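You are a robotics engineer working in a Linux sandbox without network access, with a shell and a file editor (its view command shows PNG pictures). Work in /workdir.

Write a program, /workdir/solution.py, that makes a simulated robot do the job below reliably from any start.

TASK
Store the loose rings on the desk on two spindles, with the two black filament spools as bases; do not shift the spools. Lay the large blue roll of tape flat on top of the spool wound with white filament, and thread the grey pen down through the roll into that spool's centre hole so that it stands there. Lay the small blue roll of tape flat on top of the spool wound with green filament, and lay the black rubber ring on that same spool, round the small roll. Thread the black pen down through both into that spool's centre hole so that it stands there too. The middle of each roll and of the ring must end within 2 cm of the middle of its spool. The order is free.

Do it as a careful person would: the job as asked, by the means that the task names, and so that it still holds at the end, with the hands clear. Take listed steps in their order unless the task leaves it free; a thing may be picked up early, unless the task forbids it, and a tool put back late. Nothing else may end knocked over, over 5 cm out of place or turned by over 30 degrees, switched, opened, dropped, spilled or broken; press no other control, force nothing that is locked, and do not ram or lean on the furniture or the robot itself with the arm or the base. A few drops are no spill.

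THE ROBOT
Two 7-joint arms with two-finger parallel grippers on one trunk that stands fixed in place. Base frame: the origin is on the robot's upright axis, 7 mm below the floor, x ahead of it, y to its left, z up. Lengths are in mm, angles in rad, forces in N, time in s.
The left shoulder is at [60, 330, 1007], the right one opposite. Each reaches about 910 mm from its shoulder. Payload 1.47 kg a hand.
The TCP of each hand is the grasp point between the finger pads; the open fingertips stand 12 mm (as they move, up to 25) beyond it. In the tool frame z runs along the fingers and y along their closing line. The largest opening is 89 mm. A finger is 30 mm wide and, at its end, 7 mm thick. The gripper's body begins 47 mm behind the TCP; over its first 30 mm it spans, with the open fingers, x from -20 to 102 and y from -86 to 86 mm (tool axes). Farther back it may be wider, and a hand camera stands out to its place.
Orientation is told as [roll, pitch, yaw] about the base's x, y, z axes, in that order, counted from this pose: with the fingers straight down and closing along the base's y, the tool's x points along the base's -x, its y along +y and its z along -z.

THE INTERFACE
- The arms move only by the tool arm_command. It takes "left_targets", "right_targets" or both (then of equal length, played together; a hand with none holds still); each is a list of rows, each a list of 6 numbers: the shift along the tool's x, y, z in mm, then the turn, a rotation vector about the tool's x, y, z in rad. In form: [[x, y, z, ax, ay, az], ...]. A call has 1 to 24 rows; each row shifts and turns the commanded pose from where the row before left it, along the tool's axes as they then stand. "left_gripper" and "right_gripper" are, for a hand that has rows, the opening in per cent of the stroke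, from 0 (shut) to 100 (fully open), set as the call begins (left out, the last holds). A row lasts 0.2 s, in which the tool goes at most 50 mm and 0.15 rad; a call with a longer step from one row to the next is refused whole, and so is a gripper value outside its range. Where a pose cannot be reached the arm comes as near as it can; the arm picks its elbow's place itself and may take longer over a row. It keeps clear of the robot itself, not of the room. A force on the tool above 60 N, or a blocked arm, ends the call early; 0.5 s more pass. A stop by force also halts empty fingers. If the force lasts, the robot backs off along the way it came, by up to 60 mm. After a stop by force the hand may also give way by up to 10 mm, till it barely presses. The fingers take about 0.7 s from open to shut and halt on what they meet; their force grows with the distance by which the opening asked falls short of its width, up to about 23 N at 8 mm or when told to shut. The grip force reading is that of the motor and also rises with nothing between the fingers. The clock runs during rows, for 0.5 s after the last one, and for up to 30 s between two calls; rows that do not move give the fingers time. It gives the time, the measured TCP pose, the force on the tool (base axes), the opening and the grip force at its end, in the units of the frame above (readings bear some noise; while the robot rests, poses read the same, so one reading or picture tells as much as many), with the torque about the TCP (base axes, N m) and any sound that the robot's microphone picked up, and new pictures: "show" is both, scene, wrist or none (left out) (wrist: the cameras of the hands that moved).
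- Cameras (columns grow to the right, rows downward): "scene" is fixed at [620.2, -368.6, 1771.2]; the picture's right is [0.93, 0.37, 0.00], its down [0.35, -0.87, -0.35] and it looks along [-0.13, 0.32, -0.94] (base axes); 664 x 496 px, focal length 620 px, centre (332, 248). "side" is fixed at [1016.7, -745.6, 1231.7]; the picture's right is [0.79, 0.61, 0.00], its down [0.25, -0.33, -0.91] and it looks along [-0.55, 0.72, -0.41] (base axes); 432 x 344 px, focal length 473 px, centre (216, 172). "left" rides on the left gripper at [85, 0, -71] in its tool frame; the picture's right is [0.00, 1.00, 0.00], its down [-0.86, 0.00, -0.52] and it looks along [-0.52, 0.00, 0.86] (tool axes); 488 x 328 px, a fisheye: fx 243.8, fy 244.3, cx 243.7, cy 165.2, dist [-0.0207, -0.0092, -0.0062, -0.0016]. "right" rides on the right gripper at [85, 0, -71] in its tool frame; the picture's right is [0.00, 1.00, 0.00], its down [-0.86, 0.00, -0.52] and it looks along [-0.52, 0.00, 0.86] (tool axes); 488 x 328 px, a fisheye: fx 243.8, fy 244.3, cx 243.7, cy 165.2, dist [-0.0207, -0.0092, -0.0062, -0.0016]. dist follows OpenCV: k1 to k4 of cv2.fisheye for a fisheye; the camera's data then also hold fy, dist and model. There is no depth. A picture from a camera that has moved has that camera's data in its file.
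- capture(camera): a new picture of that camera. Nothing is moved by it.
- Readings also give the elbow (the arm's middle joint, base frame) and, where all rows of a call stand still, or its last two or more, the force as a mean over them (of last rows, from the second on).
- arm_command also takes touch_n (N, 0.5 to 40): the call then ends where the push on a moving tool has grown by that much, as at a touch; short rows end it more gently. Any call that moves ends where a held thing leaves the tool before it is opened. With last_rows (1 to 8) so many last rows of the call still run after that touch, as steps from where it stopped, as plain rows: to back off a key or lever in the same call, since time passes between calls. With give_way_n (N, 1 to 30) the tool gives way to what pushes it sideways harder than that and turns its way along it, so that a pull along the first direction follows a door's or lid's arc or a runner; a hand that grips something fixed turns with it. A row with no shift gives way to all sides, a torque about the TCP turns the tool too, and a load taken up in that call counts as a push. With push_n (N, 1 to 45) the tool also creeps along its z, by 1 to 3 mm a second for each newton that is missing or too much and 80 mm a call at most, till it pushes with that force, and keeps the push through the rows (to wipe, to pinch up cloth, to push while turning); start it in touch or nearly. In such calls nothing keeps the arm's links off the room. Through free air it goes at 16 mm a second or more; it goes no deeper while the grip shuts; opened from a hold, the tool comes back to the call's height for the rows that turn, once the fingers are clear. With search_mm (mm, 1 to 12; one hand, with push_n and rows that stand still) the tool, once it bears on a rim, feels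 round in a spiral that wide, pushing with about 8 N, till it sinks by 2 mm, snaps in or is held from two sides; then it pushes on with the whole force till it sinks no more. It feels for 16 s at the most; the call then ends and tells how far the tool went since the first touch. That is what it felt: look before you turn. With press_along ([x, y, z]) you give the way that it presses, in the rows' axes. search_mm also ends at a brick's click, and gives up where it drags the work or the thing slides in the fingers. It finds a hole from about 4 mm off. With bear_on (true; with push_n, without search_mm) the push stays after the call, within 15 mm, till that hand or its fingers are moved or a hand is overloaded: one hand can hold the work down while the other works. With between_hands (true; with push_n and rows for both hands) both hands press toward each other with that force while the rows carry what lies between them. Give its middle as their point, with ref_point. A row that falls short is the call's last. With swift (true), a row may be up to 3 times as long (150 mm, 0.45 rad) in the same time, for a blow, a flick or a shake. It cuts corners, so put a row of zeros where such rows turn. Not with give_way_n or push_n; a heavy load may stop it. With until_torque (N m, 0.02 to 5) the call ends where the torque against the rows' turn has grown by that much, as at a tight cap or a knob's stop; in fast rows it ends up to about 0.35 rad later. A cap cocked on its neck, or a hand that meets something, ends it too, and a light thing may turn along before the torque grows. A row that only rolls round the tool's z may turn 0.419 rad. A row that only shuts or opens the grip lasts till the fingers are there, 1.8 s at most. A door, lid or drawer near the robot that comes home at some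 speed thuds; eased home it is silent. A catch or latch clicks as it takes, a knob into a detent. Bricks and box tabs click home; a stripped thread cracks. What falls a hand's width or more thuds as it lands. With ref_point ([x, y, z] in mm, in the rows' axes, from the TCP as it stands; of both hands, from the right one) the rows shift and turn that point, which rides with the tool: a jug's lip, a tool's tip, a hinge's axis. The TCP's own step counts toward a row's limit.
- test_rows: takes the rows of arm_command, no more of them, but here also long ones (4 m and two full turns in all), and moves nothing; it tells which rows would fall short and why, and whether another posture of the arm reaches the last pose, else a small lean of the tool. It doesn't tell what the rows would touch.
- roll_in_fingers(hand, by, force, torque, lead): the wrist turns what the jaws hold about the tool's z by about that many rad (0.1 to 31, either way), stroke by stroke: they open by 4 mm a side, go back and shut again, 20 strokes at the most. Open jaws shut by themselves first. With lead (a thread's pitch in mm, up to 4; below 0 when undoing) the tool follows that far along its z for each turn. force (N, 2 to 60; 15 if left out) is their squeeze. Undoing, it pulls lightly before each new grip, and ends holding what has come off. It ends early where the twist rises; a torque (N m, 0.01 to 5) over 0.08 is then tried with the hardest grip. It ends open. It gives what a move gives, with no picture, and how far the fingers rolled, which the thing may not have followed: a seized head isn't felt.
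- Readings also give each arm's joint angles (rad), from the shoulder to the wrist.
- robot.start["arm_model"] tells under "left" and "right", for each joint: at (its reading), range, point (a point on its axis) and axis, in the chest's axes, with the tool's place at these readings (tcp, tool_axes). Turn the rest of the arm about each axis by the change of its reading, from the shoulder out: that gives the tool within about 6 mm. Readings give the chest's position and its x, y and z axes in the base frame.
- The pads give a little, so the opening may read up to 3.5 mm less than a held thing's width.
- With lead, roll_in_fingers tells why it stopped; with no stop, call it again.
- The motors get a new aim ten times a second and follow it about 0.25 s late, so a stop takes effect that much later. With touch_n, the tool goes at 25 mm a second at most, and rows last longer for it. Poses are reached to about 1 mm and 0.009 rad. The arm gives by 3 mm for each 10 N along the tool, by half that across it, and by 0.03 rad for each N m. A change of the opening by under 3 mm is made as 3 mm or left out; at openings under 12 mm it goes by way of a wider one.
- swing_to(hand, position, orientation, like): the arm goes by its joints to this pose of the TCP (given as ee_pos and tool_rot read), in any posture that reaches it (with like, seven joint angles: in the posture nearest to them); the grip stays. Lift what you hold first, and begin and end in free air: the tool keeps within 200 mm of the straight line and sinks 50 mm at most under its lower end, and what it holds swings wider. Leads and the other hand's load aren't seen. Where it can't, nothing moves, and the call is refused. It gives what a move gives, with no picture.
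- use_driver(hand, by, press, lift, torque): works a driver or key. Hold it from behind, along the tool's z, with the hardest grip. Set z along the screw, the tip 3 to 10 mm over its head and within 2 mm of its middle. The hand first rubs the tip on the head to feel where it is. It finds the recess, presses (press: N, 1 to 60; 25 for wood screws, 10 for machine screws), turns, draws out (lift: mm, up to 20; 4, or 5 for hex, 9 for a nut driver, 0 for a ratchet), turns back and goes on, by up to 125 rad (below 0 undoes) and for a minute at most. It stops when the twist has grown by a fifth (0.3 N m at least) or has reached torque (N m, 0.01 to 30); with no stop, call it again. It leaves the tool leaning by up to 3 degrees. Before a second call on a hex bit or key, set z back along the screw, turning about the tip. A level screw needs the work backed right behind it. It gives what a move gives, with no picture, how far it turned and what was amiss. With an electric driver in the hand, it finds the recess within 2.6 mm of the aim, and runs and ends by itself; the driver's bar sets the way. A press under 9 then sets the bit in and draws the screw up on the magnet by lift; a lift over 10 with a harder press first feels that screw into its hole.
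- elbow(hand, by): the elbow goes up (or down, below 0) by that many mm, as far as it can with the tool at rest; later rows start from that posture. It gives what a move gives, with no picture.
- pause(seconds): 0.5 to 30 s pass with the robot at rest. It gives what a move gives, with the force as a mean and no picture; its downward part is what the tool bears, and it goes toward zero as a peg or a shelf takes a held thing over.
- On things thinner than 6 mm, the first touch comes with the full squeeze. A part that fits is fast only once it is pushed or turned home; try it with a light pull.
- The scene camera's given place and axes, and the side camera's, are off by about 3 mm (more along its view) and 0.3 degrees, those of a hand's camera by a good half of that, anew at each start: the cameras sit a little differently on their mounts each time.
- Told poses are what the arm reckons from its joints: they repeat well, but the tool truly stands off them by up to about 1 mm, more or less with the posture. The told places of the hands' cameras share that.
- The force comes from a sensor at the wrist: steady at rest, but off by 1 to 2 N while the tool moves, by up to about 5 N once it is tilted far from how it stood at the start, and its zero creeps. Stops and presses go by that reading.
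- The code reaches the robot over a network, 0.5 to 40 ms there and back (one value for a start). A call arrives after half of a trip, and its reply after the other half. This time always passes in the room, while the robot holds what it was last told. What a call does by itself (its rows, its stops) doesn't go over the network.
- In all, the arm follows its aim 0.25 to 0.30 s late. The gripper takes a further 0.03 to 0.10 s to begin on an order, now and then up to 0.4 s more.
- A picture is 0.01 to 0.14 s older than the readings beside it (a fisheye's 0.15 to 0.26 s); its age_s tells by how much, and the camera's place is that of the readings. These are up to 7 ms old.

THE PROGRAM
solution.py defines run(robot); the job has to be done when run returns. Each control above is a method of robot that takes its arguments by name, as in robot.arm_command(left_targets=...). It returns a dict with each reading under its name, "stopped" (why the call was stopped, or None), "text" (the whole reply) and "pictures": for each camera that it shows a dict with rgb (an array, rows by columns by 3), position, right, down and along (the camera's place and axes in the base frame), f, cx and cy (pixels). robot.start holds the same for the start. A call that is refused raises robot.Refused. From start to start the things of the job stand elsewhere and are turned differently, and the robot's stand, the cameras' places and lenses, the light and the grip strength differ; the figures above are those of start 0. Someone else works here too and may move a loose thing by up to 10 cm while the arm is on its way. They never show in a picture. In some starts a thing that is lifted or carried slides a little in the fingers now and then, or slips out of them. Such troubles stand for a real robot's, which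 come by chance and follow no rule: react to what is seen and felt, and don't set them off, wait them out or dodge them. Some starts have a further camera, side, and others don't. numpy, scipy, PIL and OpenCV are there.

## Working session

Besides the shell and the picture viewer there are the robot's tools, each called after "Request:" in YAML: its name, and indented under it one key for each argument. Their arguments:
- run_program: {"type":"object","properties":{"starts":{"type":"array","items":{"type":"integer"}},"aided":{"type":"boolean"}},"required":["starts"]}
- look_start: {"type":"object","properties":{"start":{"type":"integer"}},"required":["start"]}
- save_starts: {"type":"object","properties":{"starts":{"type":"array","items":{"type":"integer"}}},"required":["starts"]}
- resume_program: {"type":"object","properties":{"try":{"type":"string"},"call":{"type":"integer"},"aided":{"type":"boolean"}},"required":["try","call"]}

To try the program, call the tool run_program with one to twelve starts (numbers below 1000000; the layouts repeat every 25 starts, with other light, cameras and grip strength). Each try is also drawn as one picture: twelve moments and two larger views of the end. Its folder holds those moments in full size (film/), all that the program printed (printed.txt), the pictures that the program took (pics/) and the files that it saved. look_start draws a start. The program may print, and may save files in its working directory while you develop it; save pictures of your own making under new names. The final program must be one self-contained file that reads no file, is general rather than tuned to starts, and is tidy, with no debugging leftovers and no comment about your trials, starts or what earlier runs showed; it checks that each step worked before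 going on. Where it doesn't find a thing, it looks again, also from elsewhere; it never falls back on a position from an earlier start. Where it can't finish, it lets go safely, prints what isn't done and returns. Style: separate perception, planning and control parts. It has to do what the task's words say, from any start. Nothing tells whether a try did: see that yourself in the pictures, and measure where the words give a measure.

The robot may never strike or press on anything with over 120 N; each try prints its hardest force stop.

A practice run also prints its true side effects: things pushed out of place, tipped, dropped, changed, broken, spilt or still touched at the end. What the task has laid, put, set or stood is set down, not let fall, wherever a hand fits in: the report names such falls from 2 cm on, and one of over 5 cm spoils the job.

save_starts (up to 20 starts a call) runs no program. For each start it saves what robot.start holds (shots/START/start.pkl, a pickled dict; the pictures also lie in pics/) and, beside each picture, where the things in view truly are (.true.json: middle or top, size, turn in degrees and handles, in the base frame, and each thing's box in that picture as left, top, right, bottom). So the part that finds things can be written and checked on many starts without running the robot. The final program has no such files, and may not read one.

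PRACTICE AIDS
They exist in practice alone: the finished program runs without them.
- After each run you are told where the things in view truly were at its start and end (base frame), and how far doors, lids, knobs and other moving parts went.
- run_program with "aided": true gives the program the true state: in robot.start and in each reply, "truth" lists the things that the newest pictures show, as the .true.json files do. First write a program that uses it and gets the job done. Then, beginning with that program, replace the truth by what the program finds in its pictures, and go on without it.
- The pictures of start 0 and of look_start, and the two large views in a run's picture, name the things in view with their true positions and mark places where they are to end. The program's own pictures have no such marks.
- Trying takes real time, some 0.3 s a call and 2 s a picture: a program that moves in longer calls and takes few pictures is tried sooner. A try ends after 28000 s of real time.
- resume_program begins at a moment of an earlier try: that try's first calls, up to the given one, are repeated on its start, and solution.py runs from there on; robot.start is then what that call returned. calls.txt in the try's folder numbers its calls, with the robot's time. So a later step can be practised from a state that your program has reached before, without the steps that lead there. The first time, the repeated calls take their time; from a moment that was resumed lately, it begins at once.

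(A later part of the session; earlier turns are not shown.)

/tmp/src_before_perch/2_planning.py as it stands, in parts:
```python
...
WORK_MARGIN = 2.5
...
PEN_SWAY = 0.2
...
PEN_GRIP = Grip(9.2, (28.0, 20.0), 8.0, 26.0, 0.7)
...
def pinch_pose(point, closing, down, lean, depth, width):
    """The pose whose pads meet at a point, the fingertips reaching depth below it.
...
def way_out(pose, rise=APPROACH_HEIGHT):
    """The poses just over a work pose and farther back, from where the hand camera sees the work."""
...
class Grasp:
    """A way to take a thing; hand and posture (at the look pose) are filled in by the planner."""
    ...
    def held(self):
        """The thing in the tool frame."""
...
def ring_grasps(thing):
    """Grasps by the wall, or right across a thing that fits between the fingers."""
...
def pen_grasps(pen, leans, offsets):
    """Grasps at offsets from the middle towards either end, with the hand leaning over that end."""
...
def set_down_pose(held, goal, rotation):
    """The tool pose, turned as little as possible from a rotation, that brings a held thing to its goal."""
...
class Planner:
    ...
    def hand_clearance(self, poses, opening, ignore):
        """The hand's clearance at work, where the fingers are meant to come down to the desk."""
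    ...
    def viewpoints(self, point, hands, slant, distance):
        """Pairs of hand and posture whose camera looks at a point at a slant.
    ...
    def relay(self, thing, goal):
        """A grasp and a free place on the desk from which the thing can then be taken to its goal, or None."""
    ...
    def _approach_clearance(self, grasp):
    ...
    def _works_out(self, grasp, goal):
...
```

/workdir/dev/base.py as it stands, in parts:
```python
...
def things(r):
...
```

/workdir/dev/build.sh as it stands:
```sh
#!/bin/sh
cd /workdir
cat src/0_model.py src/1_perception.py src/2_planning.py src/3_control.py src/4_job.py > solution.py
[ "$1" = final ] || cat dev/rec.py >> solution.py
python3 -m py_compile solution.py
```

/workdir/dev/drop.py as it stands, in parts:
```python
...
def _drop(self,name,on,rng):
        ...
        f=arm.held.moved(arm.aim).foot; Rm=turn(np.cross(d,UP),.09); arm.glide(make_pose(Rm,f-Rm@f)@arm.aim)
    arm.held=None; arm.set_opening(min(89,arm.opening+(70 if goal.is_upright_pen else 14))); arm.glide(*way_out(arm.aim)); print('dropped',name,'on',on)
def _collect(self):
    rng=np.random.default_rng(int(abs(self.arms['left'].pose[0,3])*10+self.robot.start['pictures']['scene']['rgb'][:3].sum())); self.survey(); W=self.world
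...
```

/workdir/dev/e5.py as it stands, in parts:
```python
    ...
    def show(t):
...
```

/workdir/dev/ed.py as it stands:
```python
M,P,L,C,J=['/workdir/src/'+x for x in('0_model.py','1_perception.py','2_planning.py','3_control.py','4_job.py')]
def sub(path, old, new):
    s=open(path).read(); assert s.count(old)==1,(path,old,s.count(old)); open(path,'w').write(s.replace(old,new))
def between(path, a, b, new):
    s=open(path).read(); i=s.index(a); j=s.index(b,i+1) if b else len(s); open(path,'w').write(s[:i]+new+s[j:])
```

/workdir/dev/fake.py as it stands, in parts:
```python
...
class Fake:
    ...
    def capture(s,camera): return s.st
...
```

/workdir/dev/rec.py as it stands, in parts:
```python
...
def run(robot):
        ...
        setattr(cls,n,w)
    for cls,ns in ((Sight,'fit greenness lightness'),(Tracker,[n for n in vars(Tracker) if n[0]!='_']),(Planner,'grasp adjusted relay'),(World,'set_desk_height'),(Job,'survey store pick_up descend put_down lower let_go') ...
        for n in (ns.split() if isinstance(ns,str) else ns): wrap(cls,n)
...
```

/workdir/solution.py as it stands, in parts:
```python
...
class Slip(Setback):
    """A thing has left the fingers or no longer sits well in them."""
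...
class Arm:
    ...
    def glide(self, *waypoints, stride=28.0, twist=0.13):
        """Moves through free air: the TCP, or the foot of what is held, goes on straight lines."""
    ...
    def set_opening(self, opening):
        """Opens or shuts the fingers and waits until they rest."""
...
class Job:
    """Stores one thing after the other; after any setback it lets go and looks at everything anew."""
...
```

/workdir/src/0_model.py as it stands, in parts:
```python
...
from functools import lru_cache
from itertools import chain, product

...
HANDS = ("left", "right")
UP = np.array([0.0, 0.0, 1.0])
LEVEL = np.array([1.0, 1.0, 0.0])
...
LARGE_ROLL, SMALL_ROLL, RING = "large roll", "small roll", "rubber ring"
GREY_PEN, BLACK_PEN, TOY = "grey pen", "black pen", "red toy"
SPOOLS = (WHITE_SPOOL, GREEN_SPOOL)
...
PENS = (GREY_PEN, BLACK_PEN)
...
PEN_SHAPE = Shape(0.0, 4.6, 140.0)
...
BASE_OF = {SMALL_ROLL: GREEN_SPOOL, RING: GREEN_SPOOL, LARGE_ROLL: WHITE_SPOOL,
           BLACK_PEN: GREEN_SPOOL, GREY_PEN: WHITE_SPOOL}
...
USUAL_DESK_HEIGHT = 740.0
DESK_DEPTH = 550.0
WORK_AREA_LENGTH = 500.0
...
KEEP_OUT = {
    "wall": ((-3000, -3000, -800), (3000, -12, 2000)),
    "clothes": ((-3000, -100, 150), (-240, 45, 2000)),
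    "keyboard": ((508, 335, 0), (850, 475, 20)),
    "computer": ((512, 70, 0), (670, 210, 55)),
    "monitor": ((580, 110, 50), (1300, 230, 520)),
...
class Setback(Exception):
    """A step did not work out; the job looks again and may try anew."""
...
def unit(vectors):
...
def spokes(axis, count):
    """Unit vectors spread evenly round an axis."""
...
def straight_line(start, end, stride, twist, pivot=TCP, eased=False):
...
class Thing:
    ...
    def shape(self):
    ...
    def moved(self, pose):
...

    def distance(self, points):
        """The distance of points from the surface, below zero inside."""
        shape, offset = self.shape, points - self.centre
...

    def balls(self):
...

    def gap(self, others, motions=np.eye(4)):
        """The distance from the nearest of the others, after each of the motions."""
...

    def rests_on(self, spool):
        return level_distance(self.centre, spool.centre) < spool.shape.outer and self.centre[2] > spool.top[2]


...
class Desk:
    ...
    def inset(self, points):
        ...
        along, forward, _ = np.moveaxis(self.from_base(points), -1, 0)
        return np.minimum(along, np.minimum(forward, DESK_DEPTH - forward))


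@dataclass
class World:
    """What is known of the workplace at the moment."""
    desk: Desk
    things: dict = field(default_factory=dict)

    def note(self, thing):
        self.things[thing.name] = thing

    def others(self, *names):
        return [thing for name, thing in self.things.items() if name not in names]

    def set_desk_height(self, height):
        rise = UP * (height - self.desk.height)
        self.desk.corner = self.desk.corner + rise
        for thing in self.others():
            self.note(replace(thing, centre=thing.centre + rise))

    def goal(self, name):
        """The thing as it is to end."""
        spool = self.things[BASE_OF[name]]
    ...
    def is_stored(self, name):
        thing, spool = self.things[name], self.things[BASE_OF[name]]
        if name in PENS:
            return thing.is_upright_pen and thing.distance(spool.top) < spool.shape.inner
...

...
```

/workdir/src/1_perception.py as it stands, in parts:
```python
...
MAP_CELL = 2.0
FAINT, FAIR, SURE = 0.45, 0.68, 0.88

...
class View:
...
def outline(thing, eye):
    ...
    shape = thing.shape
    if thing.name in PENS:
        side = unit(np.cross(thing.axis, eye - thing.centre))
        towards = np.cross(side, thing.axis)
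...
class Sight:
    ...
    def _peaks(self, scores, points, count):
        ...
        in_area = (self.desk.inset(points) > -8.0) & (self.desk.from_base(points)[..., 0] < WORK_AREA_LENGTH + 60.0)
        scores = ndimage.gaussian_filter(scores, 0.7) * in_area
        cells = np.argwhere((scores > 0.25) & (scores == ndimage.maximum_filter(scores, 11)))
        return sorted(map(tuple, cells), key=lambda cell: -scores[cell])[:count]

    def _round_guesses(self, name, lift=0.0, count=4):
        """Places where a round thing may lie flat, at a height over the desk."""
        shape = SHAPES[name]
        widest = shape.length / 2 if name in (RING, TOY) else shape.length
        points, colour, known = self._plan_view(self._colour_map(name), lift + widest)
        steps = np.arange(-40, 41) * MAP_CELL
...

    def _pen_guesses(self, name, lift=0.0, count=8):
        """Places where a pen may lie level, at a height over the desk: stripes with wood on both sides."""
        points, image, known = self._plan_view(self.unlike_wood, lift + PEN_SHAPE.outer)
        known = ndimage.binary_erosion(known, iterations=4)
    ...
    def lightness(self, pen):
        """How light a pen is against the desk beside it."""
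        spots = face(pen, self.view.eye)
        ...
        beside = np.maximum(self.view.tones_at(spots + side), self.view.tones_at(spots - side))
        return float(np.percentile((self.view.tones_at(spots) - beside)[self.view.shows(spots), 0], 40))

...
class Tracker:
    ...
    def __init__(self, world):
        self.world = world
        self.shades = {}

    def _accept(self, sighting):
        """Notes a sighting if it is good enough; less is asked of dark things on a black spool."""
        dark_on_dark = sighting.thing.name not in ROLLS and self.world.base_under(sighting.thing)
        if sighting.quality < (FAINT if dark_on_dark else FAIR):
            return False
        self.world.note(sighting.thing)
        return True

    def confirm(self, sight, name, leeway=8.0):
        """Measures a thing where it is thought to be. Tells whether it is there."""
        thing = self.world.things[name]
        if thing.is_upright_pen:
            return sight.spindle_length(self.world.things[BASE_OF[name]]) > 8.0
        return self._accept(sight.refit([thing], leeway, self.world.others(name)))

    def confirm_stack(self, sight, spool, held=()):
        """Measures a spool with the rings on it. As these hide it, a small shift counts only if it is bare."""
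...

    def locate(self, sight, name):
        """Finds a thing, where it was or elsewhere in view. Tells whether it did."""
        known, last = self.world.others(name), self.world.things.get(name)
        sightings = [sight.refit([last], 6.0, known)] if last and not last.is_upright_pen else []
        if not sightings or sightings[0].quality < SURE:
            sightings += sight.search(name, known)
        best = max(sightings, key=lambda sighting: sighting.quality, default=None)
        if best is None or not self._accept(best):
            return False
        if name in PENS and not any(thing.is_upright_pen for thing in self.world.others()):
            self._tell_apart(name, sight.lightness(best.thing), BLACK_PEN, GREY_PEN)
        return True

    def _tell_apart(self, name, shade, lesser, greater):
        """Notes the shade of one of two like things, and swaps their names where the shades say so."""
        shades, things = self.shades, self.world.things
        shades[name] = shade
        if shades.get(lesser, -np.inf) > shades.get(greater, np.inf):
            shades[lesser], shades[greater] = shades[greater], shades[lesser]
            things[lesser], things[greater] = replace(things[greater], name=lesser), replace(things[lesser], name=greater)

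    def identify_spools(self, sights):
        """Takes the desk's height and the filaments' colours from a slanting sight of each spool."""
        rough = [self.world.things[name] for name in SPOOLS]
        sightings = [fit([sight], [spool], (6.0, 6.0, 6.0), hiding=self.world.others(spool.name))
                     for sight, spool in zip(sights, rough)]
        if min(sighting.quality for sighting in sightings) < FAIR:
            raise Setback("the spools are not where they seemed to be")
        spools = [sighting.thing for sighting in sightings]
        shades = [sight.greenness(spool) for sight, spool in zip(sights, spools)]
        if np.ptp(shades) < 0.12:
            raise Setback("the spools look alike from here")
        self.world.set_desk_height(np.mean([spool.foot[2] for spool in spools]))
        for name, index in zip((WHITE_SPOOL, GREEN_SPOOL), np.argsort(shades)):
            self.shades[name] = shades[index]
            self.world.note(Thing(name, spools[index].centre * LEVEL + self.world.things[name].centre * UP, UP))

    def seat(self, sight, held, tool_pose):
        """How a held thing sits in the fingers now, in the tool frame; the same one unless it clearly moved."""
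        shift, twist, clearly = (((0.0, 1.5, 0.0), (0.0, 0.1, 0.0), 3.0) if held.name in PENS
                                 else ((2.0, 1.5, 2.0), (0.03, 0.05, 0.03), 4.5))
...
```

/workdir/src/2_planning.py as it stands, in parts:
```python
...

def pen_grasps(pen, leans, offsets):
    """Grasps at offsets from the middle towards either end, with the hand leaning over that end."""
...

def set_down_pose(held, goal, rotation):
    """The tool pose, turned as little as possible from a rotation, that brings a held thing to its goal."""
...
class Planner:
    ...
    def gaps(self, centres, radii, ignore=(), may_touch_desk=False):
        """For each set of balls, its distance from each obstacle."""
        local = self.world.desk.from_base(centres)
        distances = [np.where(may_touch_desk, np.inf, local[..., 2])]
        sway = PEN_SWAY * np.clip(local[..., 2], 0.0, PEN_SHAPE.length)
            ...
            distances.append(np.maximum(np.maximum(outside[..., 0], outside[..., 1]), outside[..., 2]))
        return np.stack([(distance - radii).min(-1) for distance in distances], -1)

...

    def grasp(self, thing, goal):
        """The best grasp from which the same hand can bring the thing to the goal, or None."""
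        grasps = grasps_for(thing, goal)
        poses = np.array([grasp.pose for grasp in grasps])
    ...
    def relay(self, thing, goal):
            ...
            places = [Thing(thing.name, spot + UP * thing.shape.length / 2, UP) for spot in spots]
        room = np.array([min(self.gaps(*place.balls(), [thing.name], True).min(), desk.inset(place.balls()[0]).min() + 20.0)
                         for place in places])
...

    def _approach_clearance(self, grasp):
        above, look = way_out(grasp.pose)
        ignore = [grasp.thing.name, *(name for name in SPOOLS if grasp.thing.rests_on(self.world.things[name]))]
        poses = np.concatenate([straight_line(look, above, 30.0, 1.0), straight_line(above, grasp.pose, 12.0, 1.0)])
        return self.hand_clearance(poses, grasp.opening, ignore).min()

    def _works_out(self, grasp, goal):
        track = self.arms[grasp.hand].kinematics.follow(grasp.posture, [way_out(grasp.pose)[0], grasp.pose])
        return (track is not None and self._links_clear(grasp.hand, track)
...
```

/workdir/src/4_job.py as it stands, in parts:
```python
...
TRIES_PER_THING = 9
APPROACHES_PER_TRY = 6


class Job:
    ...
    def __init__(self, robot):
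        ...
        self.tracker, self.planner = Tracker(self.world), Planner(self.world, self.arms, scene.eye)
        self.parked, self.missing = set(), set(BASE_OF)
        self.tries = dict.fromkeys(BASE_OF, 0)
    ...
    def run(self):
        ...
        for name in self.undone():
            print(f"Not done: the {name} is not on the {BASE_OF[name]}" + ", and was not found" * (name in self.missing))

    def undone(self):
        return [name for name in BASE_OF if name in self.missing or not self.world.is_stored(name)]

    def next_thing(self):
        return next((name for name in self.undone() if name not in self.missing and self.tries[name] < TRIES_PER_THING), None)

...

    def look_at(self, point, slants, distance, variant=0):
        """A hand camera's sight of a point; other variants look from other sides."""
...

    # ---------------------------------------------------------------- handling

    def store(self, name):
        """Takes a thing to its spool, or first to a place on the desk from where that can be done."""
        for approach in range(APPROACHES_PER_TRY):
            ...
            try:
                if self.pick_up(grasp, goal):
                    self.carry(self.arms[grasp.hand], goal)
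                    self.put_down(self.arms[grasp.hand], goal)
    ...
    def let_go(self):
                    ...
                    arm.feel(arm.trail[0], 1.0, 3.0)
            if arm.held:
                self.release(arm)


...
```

View /tmp/a.png

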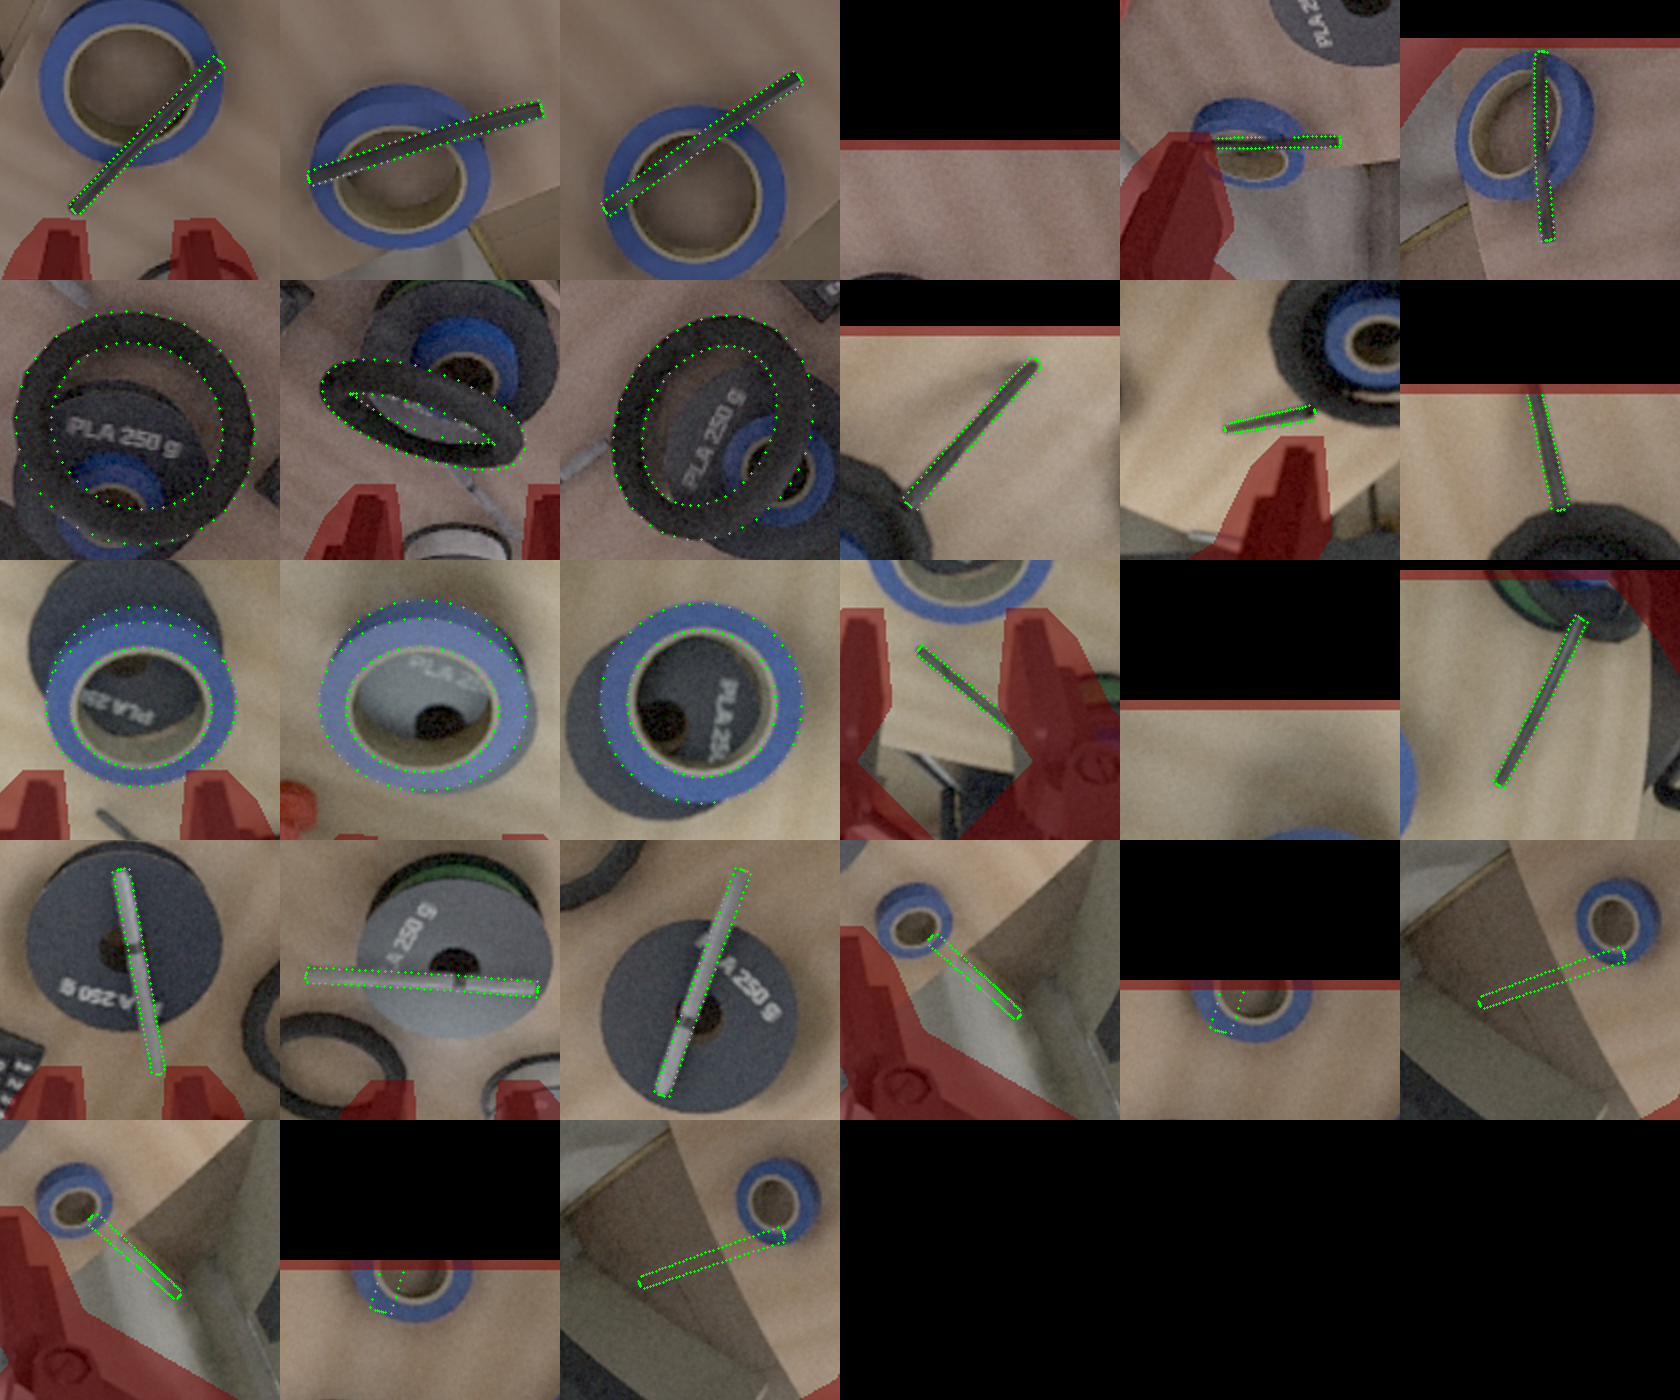

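```bash
cd /workdir && cat > /tmp/e4.py <<'E'
exec(open('/workdir/dev/ed.py').read())
# ---------------- model
between(M,"    def gap(self","    def rests_on(",'''    def gap(self, other):
        centres, radii = self.balls()
        return (other.distance(centres) - radii).min()

''')
sub(M,'''    def distance(self, points):
        """The distance of points from the surface''','''    def laid_on(self, spot):
        """The thing lying flat with its middle over a spot."""
        if self.name in PENS:
            return Thing(self.name, spot + UP * self.shape.outer, unit(self.axis * LEVEL))
        return Thing(self.name, spot + UP * self.shape.length / 2, UP)

    def distance(self, points):
        """The distance of points from the surface''')
sub(M,'''        return np.minimum(along, np.minimum(forward, DESK_DEPTH - forward))
''','''        return np.minimum(along, np.minimum(forward, DESK_DEPTH - forward))

    def distance(self, points):
        return points[..., 2] - self.height

    def below(self, point):
        return point * LEVEL + UP * self.height

    def fitting_distances(self, points):
        """How far outside each of the keep-out boxes points lie."""
        local = self.from_base(points)
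        for low, high in KEEP_OUT.values():
            along, forward, up = np.moveaxis(np.maximum(np.subtract(low, local), np.subtract(local, high)), -1, 0)
            yield np.maximum(np.maximum(along, forward), up)

    def bears(self, thing):
        """Whether a thing lies flat on the desk, rather than on or against another thing."""
        return thing.name in SPOOLS or thing.centre[2] < thing.laid_on(self.corner).centre[2] + 3.5

    def quarters(self):
        """The middles of the work area's quarters."""
        return self.to_base(np.array(list(product((0.25, 0.75), (0.25, 0.75), [0.0]))) * [WORK_AREA_LENGTH, DESK_DEPTH, 0.0])
''')
sub(M,'''    """What is known of the workplace at the moment."""
    desk: Desk
    things: dict = field(default_factory=dict)

    def note(self, thing):
        self.things[thing.name] = thing
''','''    """What is known of the workplace at the moment; a thing that is lost is not in it."""
    desk: Desk
    things: dict = field(default_factory=dict)

    def note(self, thing):
        self.things[thing.name] = thing

    def forget(self, name):
        self.things.pop(name, None)
''')
sub(M,'''        thing, spool = self.things[name], self.things[BASE_OF[name]]
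        if name in PENS:''','''        thing, spool = self.things.get(name), self.things.get(BASE_OF[name])
        if not (thing and spool):
            return False
        if name in PENS:''')
# ---------------- perception
sub(P,"FAINT, FAIR, SURE = 0.45, 0.68, 0.88","FAINT, LIKELY, FAIR, SURE = 0.45, 0.6, 0.68, 0.88\nSPINDLE_IN_SIGHT = 8.0")
sub(P,'''        scores = ndimage.gaussian_filter(scores, 0.7) * in_area
''','''        in_area &= np.min(list(self.desk.fitting_distances(points)), 0) > 0.0
        scores = ndimage.gaussian_filter(scores, 0.7) * in_area
''')
sub(P,'''    def _round_guesses(self, name, lift=0.0, count=4):
        """Places where a round thing may lie flat, at a height over the desk."""''','''    def _round_guesses(self, name, count=4):
        """Places where a round thing may lie flat on the desk."""''')
sub(P,"lift + widest)","widest)")
sub(P,'''    def _pen_guesses(self, name, lift=0.0, count=8):
        """Places where a pen may lie level, at a height over the desk: stripes with wood on both sides."""''','''    def _pen_guesses(self, name, count=8):
        """Places where a pen may lie on the desk: stripes with wood on both sides."""''')
sub(P,"lift + PEN_SHAPE.outer)","PEN_SHAPE.outer)")
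between(P,"    def _accept(self","    def confirm_stack(",'''    def _accept(self, sighting):
        """Notes a sighting if it is good enough; less is asked of a thing that has no bare desk round it."""
        if sighting.quality < (FAIR if self.world.desk.bears(sighting.thing) else FAINT):
            return False
        self.world.note(sighting.thing)
        return True

    def confirm(self, sight, name, leeway=8.0):
        """Measures a thing where it is thought to be. Tells whether it is there."""
        if name in PENS and self.world.is_stored(name):
            return sight.spindle_length(self.world.things[BASE_OF[name]]) > SPINDLE_IN_SIGHT
        return self._accept(sight.refit([self.world.things[name]], leeway, self.world.others(name)))

''')
between(P,"    def locate(self","    def identify_spools(",'''    def locate(self, sight, name):
        """Finds a thing where it was, or elsewhere on the desk. Tells whether it did."""
        known, last = self.world.others(name), self.world.things.get(name)
        sightings = [sight.refit([last], 6.0, known)] if last else []
        if not last or sightings[0].quality < (SURE if self.world.desk.bears(last) else FAINT):
            sightings += sight.search(name, known)
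        return self._take_best(sightings, sight)

    def pinpoint(self, sights, name):
        """Finds a thing however it lies, in sights from several sides. Tells whether it did."""
        world, known, sightings = self.world, self.world.others(name), []
        for sight in sights:
            guesses = sight.guesses(name)[:4] + ([world.goal(name)] if name == RING else [])
            sightings += [fit_perched(guess, sight, sights, known) for guess in guesses]
        sightings = [sighting for sighting in sightings if sighting.in_view > 1.4 and sighting.quality > LIKELY
                     and abs(min(map(sighting.thing.gap, [world.desk, *known]))) < 10.0
                     and not any(map(sighting.thing.takes_place_of, known))]
        if self._take_best(sightings, *sights):
            return True
        if name in PENS and np.median([sight.spindle_length(world.things[BASE_OF[name]]) for sight in sights]) > SPINDLE_IN_SIGHT:
            world.note(world.goal(name))
            return True
        return False

    def _take_best(self, sightings, *sights):
        """Notes the best of the sightings if it is good enough. Tells whether it was."""
        desk, best = self.world.desk, max(sightings, key=lambda sighting: sighting.quality, default=None)
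        if best is None or not self._accept(best):
            return False
        if desk.bears(best.thing):
            self.world.note(best.thing.laid_on(desk.below(best.thing.centre)))
            if best.thing.name in PENS:
                self._tell_pens_apart(best.thing, sights)
        return True

    def _tell_pens_apart(self, pen, sights):
        """Notes how light a pen is and, while both lie on the desk, makes the darker one the black pen."""
        shades, world = self.pen_shades, self.world
        shades[pen.name] = np.percentile(np.concatenate([sight.lightness(pen) for sight in sights]), 40)
        lying = [thing for thing in world.others() if thing.name in shades and world.desk.bears(thing)]
        if len(lying) == 2 and shades[BLACK_PEN] > shades[GREY_PEN]:
            shades[BLACK_PEN], shades[GREY_PEN] = shades[GREY_PEN], shades[BLACK_PEN]
            for thing, twin in zip(lying, lying[::-1]):
                world.note(replace(thing, name=twin.name))

''')
sub(P,"        self.shades = {}\n","        self.pen_shades = {}\n        self.knows_spools = False\n")
sub(P,'''            self.shades[name] = shades[index]
            self.world.note(Thing(name, spools[index].centre * LEVEL + self.world.things[name].centre * UP, UP))
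''','''            self.world.note(self.world.things[name].laid_on(self.world.desk.below(spools[index].centre)))
        self.knows_spools = True
''')
sub(P,'''"""How light a pen is against the desk beside it."""''','''"""How light a pen is against the desk beside it, at the points along it that show."""''')
sub(P,"return float(np.percentile((self.view.tones_at(spots) - beside)[self.view.shows(spots), 0], 40))","return (self.view.tones_at(spots) - beside)[self.view.shows(spots), 0]")
# ---------------- planning
between(L,"        local = self.world.desk.from_base(centres)\n        distances","        return np.stack([(distance - radii)",'''        heights = self.world.desk.distance(centres)
        distances = [np.where(may_touch_desk & (heights > -0.5), np.inf, heights)]
        sway = PEN_SWAY * np.clip(heights, 0.0, PEN_SHAPE.length)
        distances += [thing.distance(centres) - sway * thing.is_upright_pen for thing in self.world.others(*ignore)]
        distances += self.world.desk.fitting_distances(centres)
''')
between(L,"def pen_grasps(","def set_down_pose(",'''def pen_grasps(pen, leans, offsets, depths):
    """Grasps at offsets from the middle towards either end, with the hand leaning over that end.

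    Each list begins with what is best.
    """
    for axis in (pen.axis, -pen.axis):
        down = -unit(UP - axis * axis[2])
        for choice in product(*map(enumerate, (np.radians(leans), offsets, depths, PEN_GRIP.before))):
            ranks, (lean, offset, depth, opening) = zip(*choice)
            pose = pinch_pose(pen.centre + offset * axis, np.cross(axis, down), down, lean, depth, PEN_GRIP.width)
            yield Grasp(replace(pen, axis=axis), pose, opening, np.dot(ranks, (0.4, 0.4, 1.5, 1.5)))


def grasps_for(thing, goal, is_perched):
    """The ways to take a thing to its goal. A pen that is to stand is taken near its head, at a slant."""
    if thing.name not in PENS:
        return list(ring_grasps(thing))
    depths = [10.0] * is_perched + [PEN_SHAPE.outer - PEN_GRIP.floor_gap]
    if goal.is_upright_pen:
        return list(pen_grasps(thing, (45, 38, 52, 30, 22), (42.0, 30.0, 52.0), depths))
    return list(pen_grasps(thing, (0, 15, -15, 30, 45), (0.0, 20.0, -20.0, 40.0, -40.0), depths))


''')
sub(L,"grasps = grasps_for(thing, goal)","grasps = grasps_for(thing, goal, not self.world.desk.bears(thing))")
sub(L,'''    def grasp(self, thing, goal):
''','''    def next_move(self, name):
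        """A grasp and the goal for what it takes: the named thing's own, or a place aside for it or for a neighbour."""
        thing, goal = self.world.things[name], self.world.goal(name)
        if grasp := self.grasp(thing, goal):
            return grasp, goal
        in_the_way = [other for other in self.world.others(name, TOY, *SPOOLS) if thing.gap(other) < 25.0 and not other.is_upright_pen]
        for other in (thing, *in_the_way):
            if move := self.relay(other, self.world.goal(other.name)):
                return move
        raise Setback(f"there is no way to take the {name}")

    def grasp(self, thing, goal):
''')
between(L,"        if thing.name in PENS:\n            places =","        room = np.array([min(",'''        axes = spokes(UP, 8)[:4] if thing.name in PENS else [UP]
        places = [replace(thing, axis=axis).laid_on(spot) for spot, axis in product(spots, axes)]
''')
between(L,"    def _approach_clearance(","    def _works_out(",'''    def _approach_clearance(self, grasp):
        """The hand's clearance on its way down; it is spared the margin to what a perched thing lies on."""
        above, look = way_out(grasp.pose)
        poses = np.concatenate([straight_line(look, above, 30.0, 1.0), straight_line(above, grasp.pose, 12.0, 1.0)])
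        spared = 0.0 if self.world.desk.bears(grasp.thing) else WORK_MARGIN
        return self.hand_clearance(poses, grasp.opening, [grasp.thing.name]).min() + spared

''')
# ---------------- job
sub(J,"self.parked, self.missing = set(), set(BASE_OF)","self.parked, self.lost_at = set(), {}")
sub(J,'''", and was not found" * (name in self.missing))''','''", and was not found" * (name not in self.world.things))''')
sub(J,"if name in self.missing or not self.world.is_stored(name)]","if not self.world.is_stored(name)]")
sub(J,"if name not in self.missing and self.tries","if name in self.world.things and self.tries")
between(J,"    def look_at(self","    # ---------------------------------------------------------------- handling",'''    def look_at(self, point, slant, distance, variant=0):
        """A hand camera's sight of a point, at about this slant; other variants look from other sides."""
        hands_out = [hand for hand in HANDS if hand not in self.parked]
        for angle, hands in product(sorted(SLANTS, key=lambda angle: abs(angle - slant)), (hands_out, HANDS)):
            options = self.planner.viewpoints(point, hands, angle, distance)
            if options:
                return self.look(self.reach_out(*options[variant % len(options)]))
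        raise Setback("no hand camera can be brought there")

    def survey(self):
        """Finds out where everything is."""
        self.park(*HANDS)
        view = View(self.robot.capture(camera="scene")["pictures"]["scene"])
        if self.tracker.knows_spools:
            self.survey_again(Sight(view, self.world.desk))
        else:
            self.world.desk, self.world.things = find_desk(view, USUAL_DESK_HEIGHT), {}
            self.survey_afresh(Sight(view, self.world.desk))

    def survey_afresh(self, scene):
        if toy := scene.toy():
            self.world.note(toy)
        unseen = [name for name in (*SPOOLS, *BASE_OF) if not self.tracker.locate(scene, name)]
        if not all(self.look_for(name) for name in unseen if name in SPOOLS):
            raise Setback("the spools were not both found")
        self.tracker.identify_spools([self.look_at(self.world.things[name].top, 0.8, 260.0, self.round) for name in SPOOLS])
        for name in BASE_OF:
            if name in unseen:
                self.look_for(name)

    def survey_again(self, scene):
        """What has been handled may lie anyhow, so the scene picture does not suffice for it."""
        seen = [name for spool in SPOOLS for name in self.inspect(spool)]
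        in_scene = {name: self.tracker.locate(scene, name) for name in (*SPOOLS, *BASE_OF) if name not in seen}
        for name, found in in_scene.items():
            if self.tries.get(name) or not found:
                found |= self.look_for(name)
            if not found and name in SPOOLS:
                raise Setback(f"the {name} was not found")
            if not found:
                self.world.forget(name)

    def inspect(self, spool):
        """Looks closely at a spool and what should be on it. Returns the names of those that are there."""
        seen, stack = set(), [thing.name for thing in self.world.stack(spool)]
        for variant in range(3):
            sight = self.look_at(self.world.things[spool].top, 0.6, 310.0, variant)
            if self.tracker.confirm_stack(sight, spool).quality > FAIR:
                seen.add(spool)
            seen.update([name for name in stack[1:] if name not in seen and self.tracker.confirm(sight, name)])
            if len(seen) == len(stack):
                break
        for name in set(stack[1:]) - seen:
            self.lose(self.world.things[name])
        return seen

    def lose(self, thing):
        self.lost_at[thing.name] = thing.foot
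        self.world.forget(thing.name)

    def look_for(self, name):
        """Looks from three sides at the likely places of a thing, then all over. Tells whether it was found."""
        desk = self.world.desk
        places = [thing.centre for thing in self.world.others() if thing.name == name]
        places += [self.lost_at[name]] if name in self.lost_at else []
        for place in (*places, *desk.quarters()):
            with suppress(Setback):
                sights = [self.look_at(desk.below(place) + UP * 30.0, slant, 310.0, self.round % 3 + side)
                          for side, slant in enumerate((0.4, 0.6, 0.4))]
                if self.tracker.pinpoint(sights, name):
                    return True
        return False

''')
sub(J,"APPROACHES_PER_TRY = 6\n","APPROACHES_PER_TRY = 6\nSLANTS = (0.2, 0.4, 0.6, 0.75, 0.9, 1.05)\n")
between(J,'''        """Takes a thing to its spool, or first''',"            try:\n                if self.pick_up",'''        """Takes a thing to its spool, or makes a move that prepares for it."""
        for approach in range(APPROACHES_PER_TRY):
            grasp, goal = self.planner.next_move(name)
''')
sub(J,'''            if arm.held:
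                self.release(arm)''','''            if arm.held:
                self.lose(arm.held.moved(arm.pose))
                self.release(arm)''')
sub(M,"from itertools import chain, product","from itertools import product")
sub('/workdir/dev/rec.py',"(Sight,'fit greenness lightness')","(Sight,'refit greenness spindle_length')")
sub('/workdir/dev/rec.py',"'grasp adjusted relay'","'next_move adjusted relay'")
sub('/workdir/dev/rec.py',"(Job,'survey store","(Job,'survey look_for store")
sub('/workdir/dev/rec.py',"if n[0]!='_'])","if n[0]!='_']+['_accept'])")
E
python3 /tmp/e4.py && dev/build.sh && cat dev/fake.py dev/t_plan.py dev/tr.py dev/res.py | head -120
```

```text
# kinematic stand-in for the robot, to check planning offline
import sys,pickle,json,os,numpy as np
sys.path.insert(0,'/workdir'); sys.path.insert(0,'/workdir/dev')
import solution as S
from scipy.spatial.transform import Rotation
class Fake:
    class Refused(Exception): pass
    def __init__(s,n):
        s.start=pickle.load(open(f'/workdir/shots/{n}/start.pkl','rb'))
        s.start['truth']=json.load(open(f'/workdir/shots/{n}/pics/000_scene.true.json'))['things']
        s.st=dict(s.start); s.k={h:S.Kinematics(s.start['arm_model'][h],np.array(s.start['chest position'])) for h in S.HANDS}
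    def put(s,h,q):
        T=s.k[h].pose(np.array(q)); s.st.update({h+'_joint angles':list(q),h+'_ee_pos':T[:3,3],h+'_tool_rot':Rotation.from_matrix(T[:3,:3]@S.FINGERS_DOWN).as_euler('xyz')}); return dict(s.st)
    def swing_to(s,hand,like,**k): return s.put(hand,like)
    def capture(s,camera): return s.st
    def arm_command(s,**k):
        h='left' if 'left_targets' in k else 'right'; q=np.array(s.st[h+'_joint angles']); T=s.k[h].pose(q); W=[]
        if h+'_gripper' in k: s.st[h+'_width']=k[h+'_gripper']*.89 or 60
        for r in k[h+'_targets']: T=T@S.make_pose(Rotation.from_rotvec(r[3:]).as_matrix(),r[:3]); W.append(T)
        return s.put(h,s.k[h].follow(q,W)[-1])
for n in map(int,sys.argv[1:]):
    os.makedirs(f'/tmp/f/start{n}',exist_ok=True); os.chdir(f'/tmp/f/start{n}'); print('==',n); S._run(Fake(n))
# planning alone, from the true layouts
import sys,time,json,pickle; sys.path[:0]=['/workdir','/workdir/dev']
from solution import *
from data import name_truth
D=pickle.load(open('/workdir/dev/desk.pkl','rb'))
class R: pass
def setup(s):
    r=R(); r.start=pickle.load(open(f'/workdir/shots/{s}/start.pkl','rb'))
    T=name_truth(json.load(open(f'/workdir/shots/{s}/pics/000_scene.true.json'))['things'],{})
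    O,u,v,z=D[s]; w=World(Desk(np.r_[O,z],np.array([[*u,0],[*v,0],[0,0,1.]])))
    for n,t in T.items():
        a=np.radians(t['yaw']); w.note(Thing(n,np.r_[t['centre'][:2],z+(4.6 if n in PENS else SHAPES[n].length/2)],np.array([np.cos(a),np.sin(a),0]) if n in PENS else UP))
    w.note(Thing(TOY,w.desk.to_base([267,98,27]),UP)); arms={h:Arm(r,h) for h in HANDS}; P=Planner(w,arms,np.array(r.start['pictures']['scene']['position']))
    for h in HANDS: arms[h].posture=P.parking(h)
    return w,arms,P
if __name__=='__main__':
  for s in map(int,sys.argv[1:]):
    w,arms,P=setup(s); o=[]
    o.append(np.round(list(P.parking_headings.values()),1))
    for n in BASE_OF:
        if n not in w.things: continue
        t=time.time(); goal=w.goal(n); g=P.grasp(w.things[n],goal); x=''
        if not g:
            rl=P.relay(w.things[n],goal); x='RELAY'
            if not rl: o.append('NONE'); continue
            g=P.grasp(rl[1],goal)
        k=arms[g.hand].kinematics; q=k.follow(g.posture,[way_out(g.pose)[0],g.pose])[-1]
        o.append(f'{x}{g.hand[0]} c{g.cost:.1f} l{np.degrees(np.arcsin(g.pose[2,0])):.0f} o{g.opening:.0f} w{len(P.carry(g.hand,q,g.held,goal))} {time.time()-t:.0f}s'); w.note(goal); arms[g.hand].posture=g.posture
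    print(s,*o,sep=' | ',flush=True)
# compact trace with errors against the truth: tr.py dir [from [to]]
import sys,re,pickle; sys.path.insert(0,'/workdir/dev')
from data import *
def truths(L):
    tr={}; out=[]
    for n,tag,k,r in L: tr=name_truth(r.get('truth',[]),tr); out.append(tr)
    return out
if __name__=='__main__':
    d=sys.argv[1]; a,b=(list(map(int,sys.argv[2:]))+[9999])[:2] if len(sys.argv)>2 else (0,9999)
    T=truths(pickle.load(open(d+'/log.pkl','rb')))
    for l in open(d+'/trace.txt'):
        i=int(l.split()[0])
        if not a<=i<=b: continue
        l=re.sub(r' [01]\.\ds$','',l.rstrip())
        m=re.search(r'-> <([a-z ]+)(\[.*?\])(ax\[.*?\])? (.*)>',l)
        if m and ' fit ' in l:
            c=np.array(eval(m[2])); cand=[np.array(t['centre']) for n,t in T[i].items() if KIND[n]==KIND[m[1]]]
            e=min((c-x for x in cand),key=np.linalg.norm) if cand else c
            print(i,'   ',m[1],*e.round().astype(int),(m[3] or '').replace(' ',''),m[4])
        elif not(re.search(r' (confirm\w*|locate|held|let_go|identify_spools) ',l) and 'False' not in l and 'SETBACK' not in l): print(re.sub(r'\.\d(?=[,\]])','',l).replace(', ',','))
# outcome and weakest sightings of runs
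import sys,re,pickle,glob; sys.path.insert(0,'/workdir/dev')
from tr import *
for d in sorted(sys.argv[1:],key=lambda d:(d[:8],int(d.split('start')[-1]))):
    L=pickle.load(open(d+'/log.pkl','rb')); T=truths(L); o=[]
    if T[-1]:
        c=lambda n,i=-1:np.array(T[i][n]['centre']); i0=min(i for i,t in enumerate(T) if 'green spool' in t)
        o=['%.0f'%np.linalg.norm((c(n)-c(b))[:2])+('!z' if abs(c(n)[2]-c(b)[2]-z)>3.5 else '') for n,b,z in(('small roll','green spool',29.5),('rubber ring','green spool',30),('large roll','white spool',32.5),('black pen','green spool',48),('grey pen','white spool',48))]+['sp']+['%.0f'%np.linalg.norm(c(n)-c(n,i0)) for n in('white spool','green spool')]
    t=open(d+'/trace.txt').read()
    print(d[5:],len(L),*o,'| repick',len(re.findall(r'pick_up.*False',t)),'relower',len(re.findall(r'lower.*False',t)),'around',sum('look_around' in x[1] and x[0]=='capture' for x in L),'unconf',[m for m in re.findall(r'(\d+) +confirm \[(\w+).*False',t)],'|',open(d+'/printed.txt').read().replace('Setback: the ','').replace('\n',' ')[:400])
```

```bash
cd /workdir && sed -i "s/if m and ' fit ' in l/if m and ' refit ' in l/; s/(confirm\\\\w\*|locate/(_accept|confirm\\\\w*|locate/" dev/tr.py && sed -i "s/'look_around' in x/'look_for' in x/" dev/res.py && python3 - <<'E'
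s=open('/workdir/dev/drop.py').read()
s=s[:s.index('def _collect')]
s=s.replace("arm.held=None; arm.set_opening(min(89,arm.opening+(70 if goal.is_upright_pen else 14))); arm.glide(*way_out(arm.aim)); print('dropped',name,'on',on)",
"h=arm.held; self.lose(h.moved(arm.pose)); arm.held=None; arm.set_opening(min(89,arm.opening+(70 if goal.is_upright_pen else 14))); arm.glide(*way_out(arm.aim)); raise Slip(f'DROP {name} on {on}')")
s+='''_store=Job.store
def _faulty(self,name):
    if not hasattr(self,'rng'): self.rng=np.random.default_rng(int(self.robot.start['pictures']['scene']['rgb'][:3].sum()))
    rng=self.rng
    if self.tries[name]==1 and rng.random()<(.9 if name in PENS else .55):
        loose=[t.name for t in self.world.others(name,TOY,*SPOOLS) if not self.world.is_stored(t.name)]
        _drop(self,name,loose[rng.integers(len(loose))] if loose and name not in PENS and rng.random()<.35 else BASE_OF[name],rng)
    _store(self,name)
Job.store=_faulty
'''
open('/workdir/dev/drop.py','w').write(s)
E
grep -n "_accept" dev/tr.py; OMP_NUM_THREADS=1 python3 dev/t_plan.py 0 3 13; dev/build.sh; cat dev/drop.py >> solution.py
```

```text
20:        elif not(re.search(r' (_accept|confirm\w*|locate|held|let_go|identify_spools) ',l) and 'False' not in l and 'SETBACK' not in l): print(re.sub(r'\.\d(?=[,\]])','',l).replace(', ',','))
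0 | [-0.  -0.5] | r c0.5 l0 o84 w2 0s | r c1.6 l-10 o42 w2 0s | l c0.4 l0 o42 w2 1s | l c1.1 l45 o28 w4 0s | l c1.0 l45 o28 w4 0s
3 | [-0.2 -0.2] | r c0.7 l0 o84 w2 0s | l c2.6 l20 o42 w2 0s | l c0.4 l0 o42 w2 0s | l c1.2 l45 o28 w4 0s | l c0.8 l45 o28 w4 0s
13 | [-0.  -0.5] | r c1.2 l10 o84 w2 1s | r c0.6 l0 o42 w2 0s | l c0.4 l0 o42 w2 1s | r c1.0 l45 o28 w4 0s | l c1.3 l45 o28 w2 0s
```

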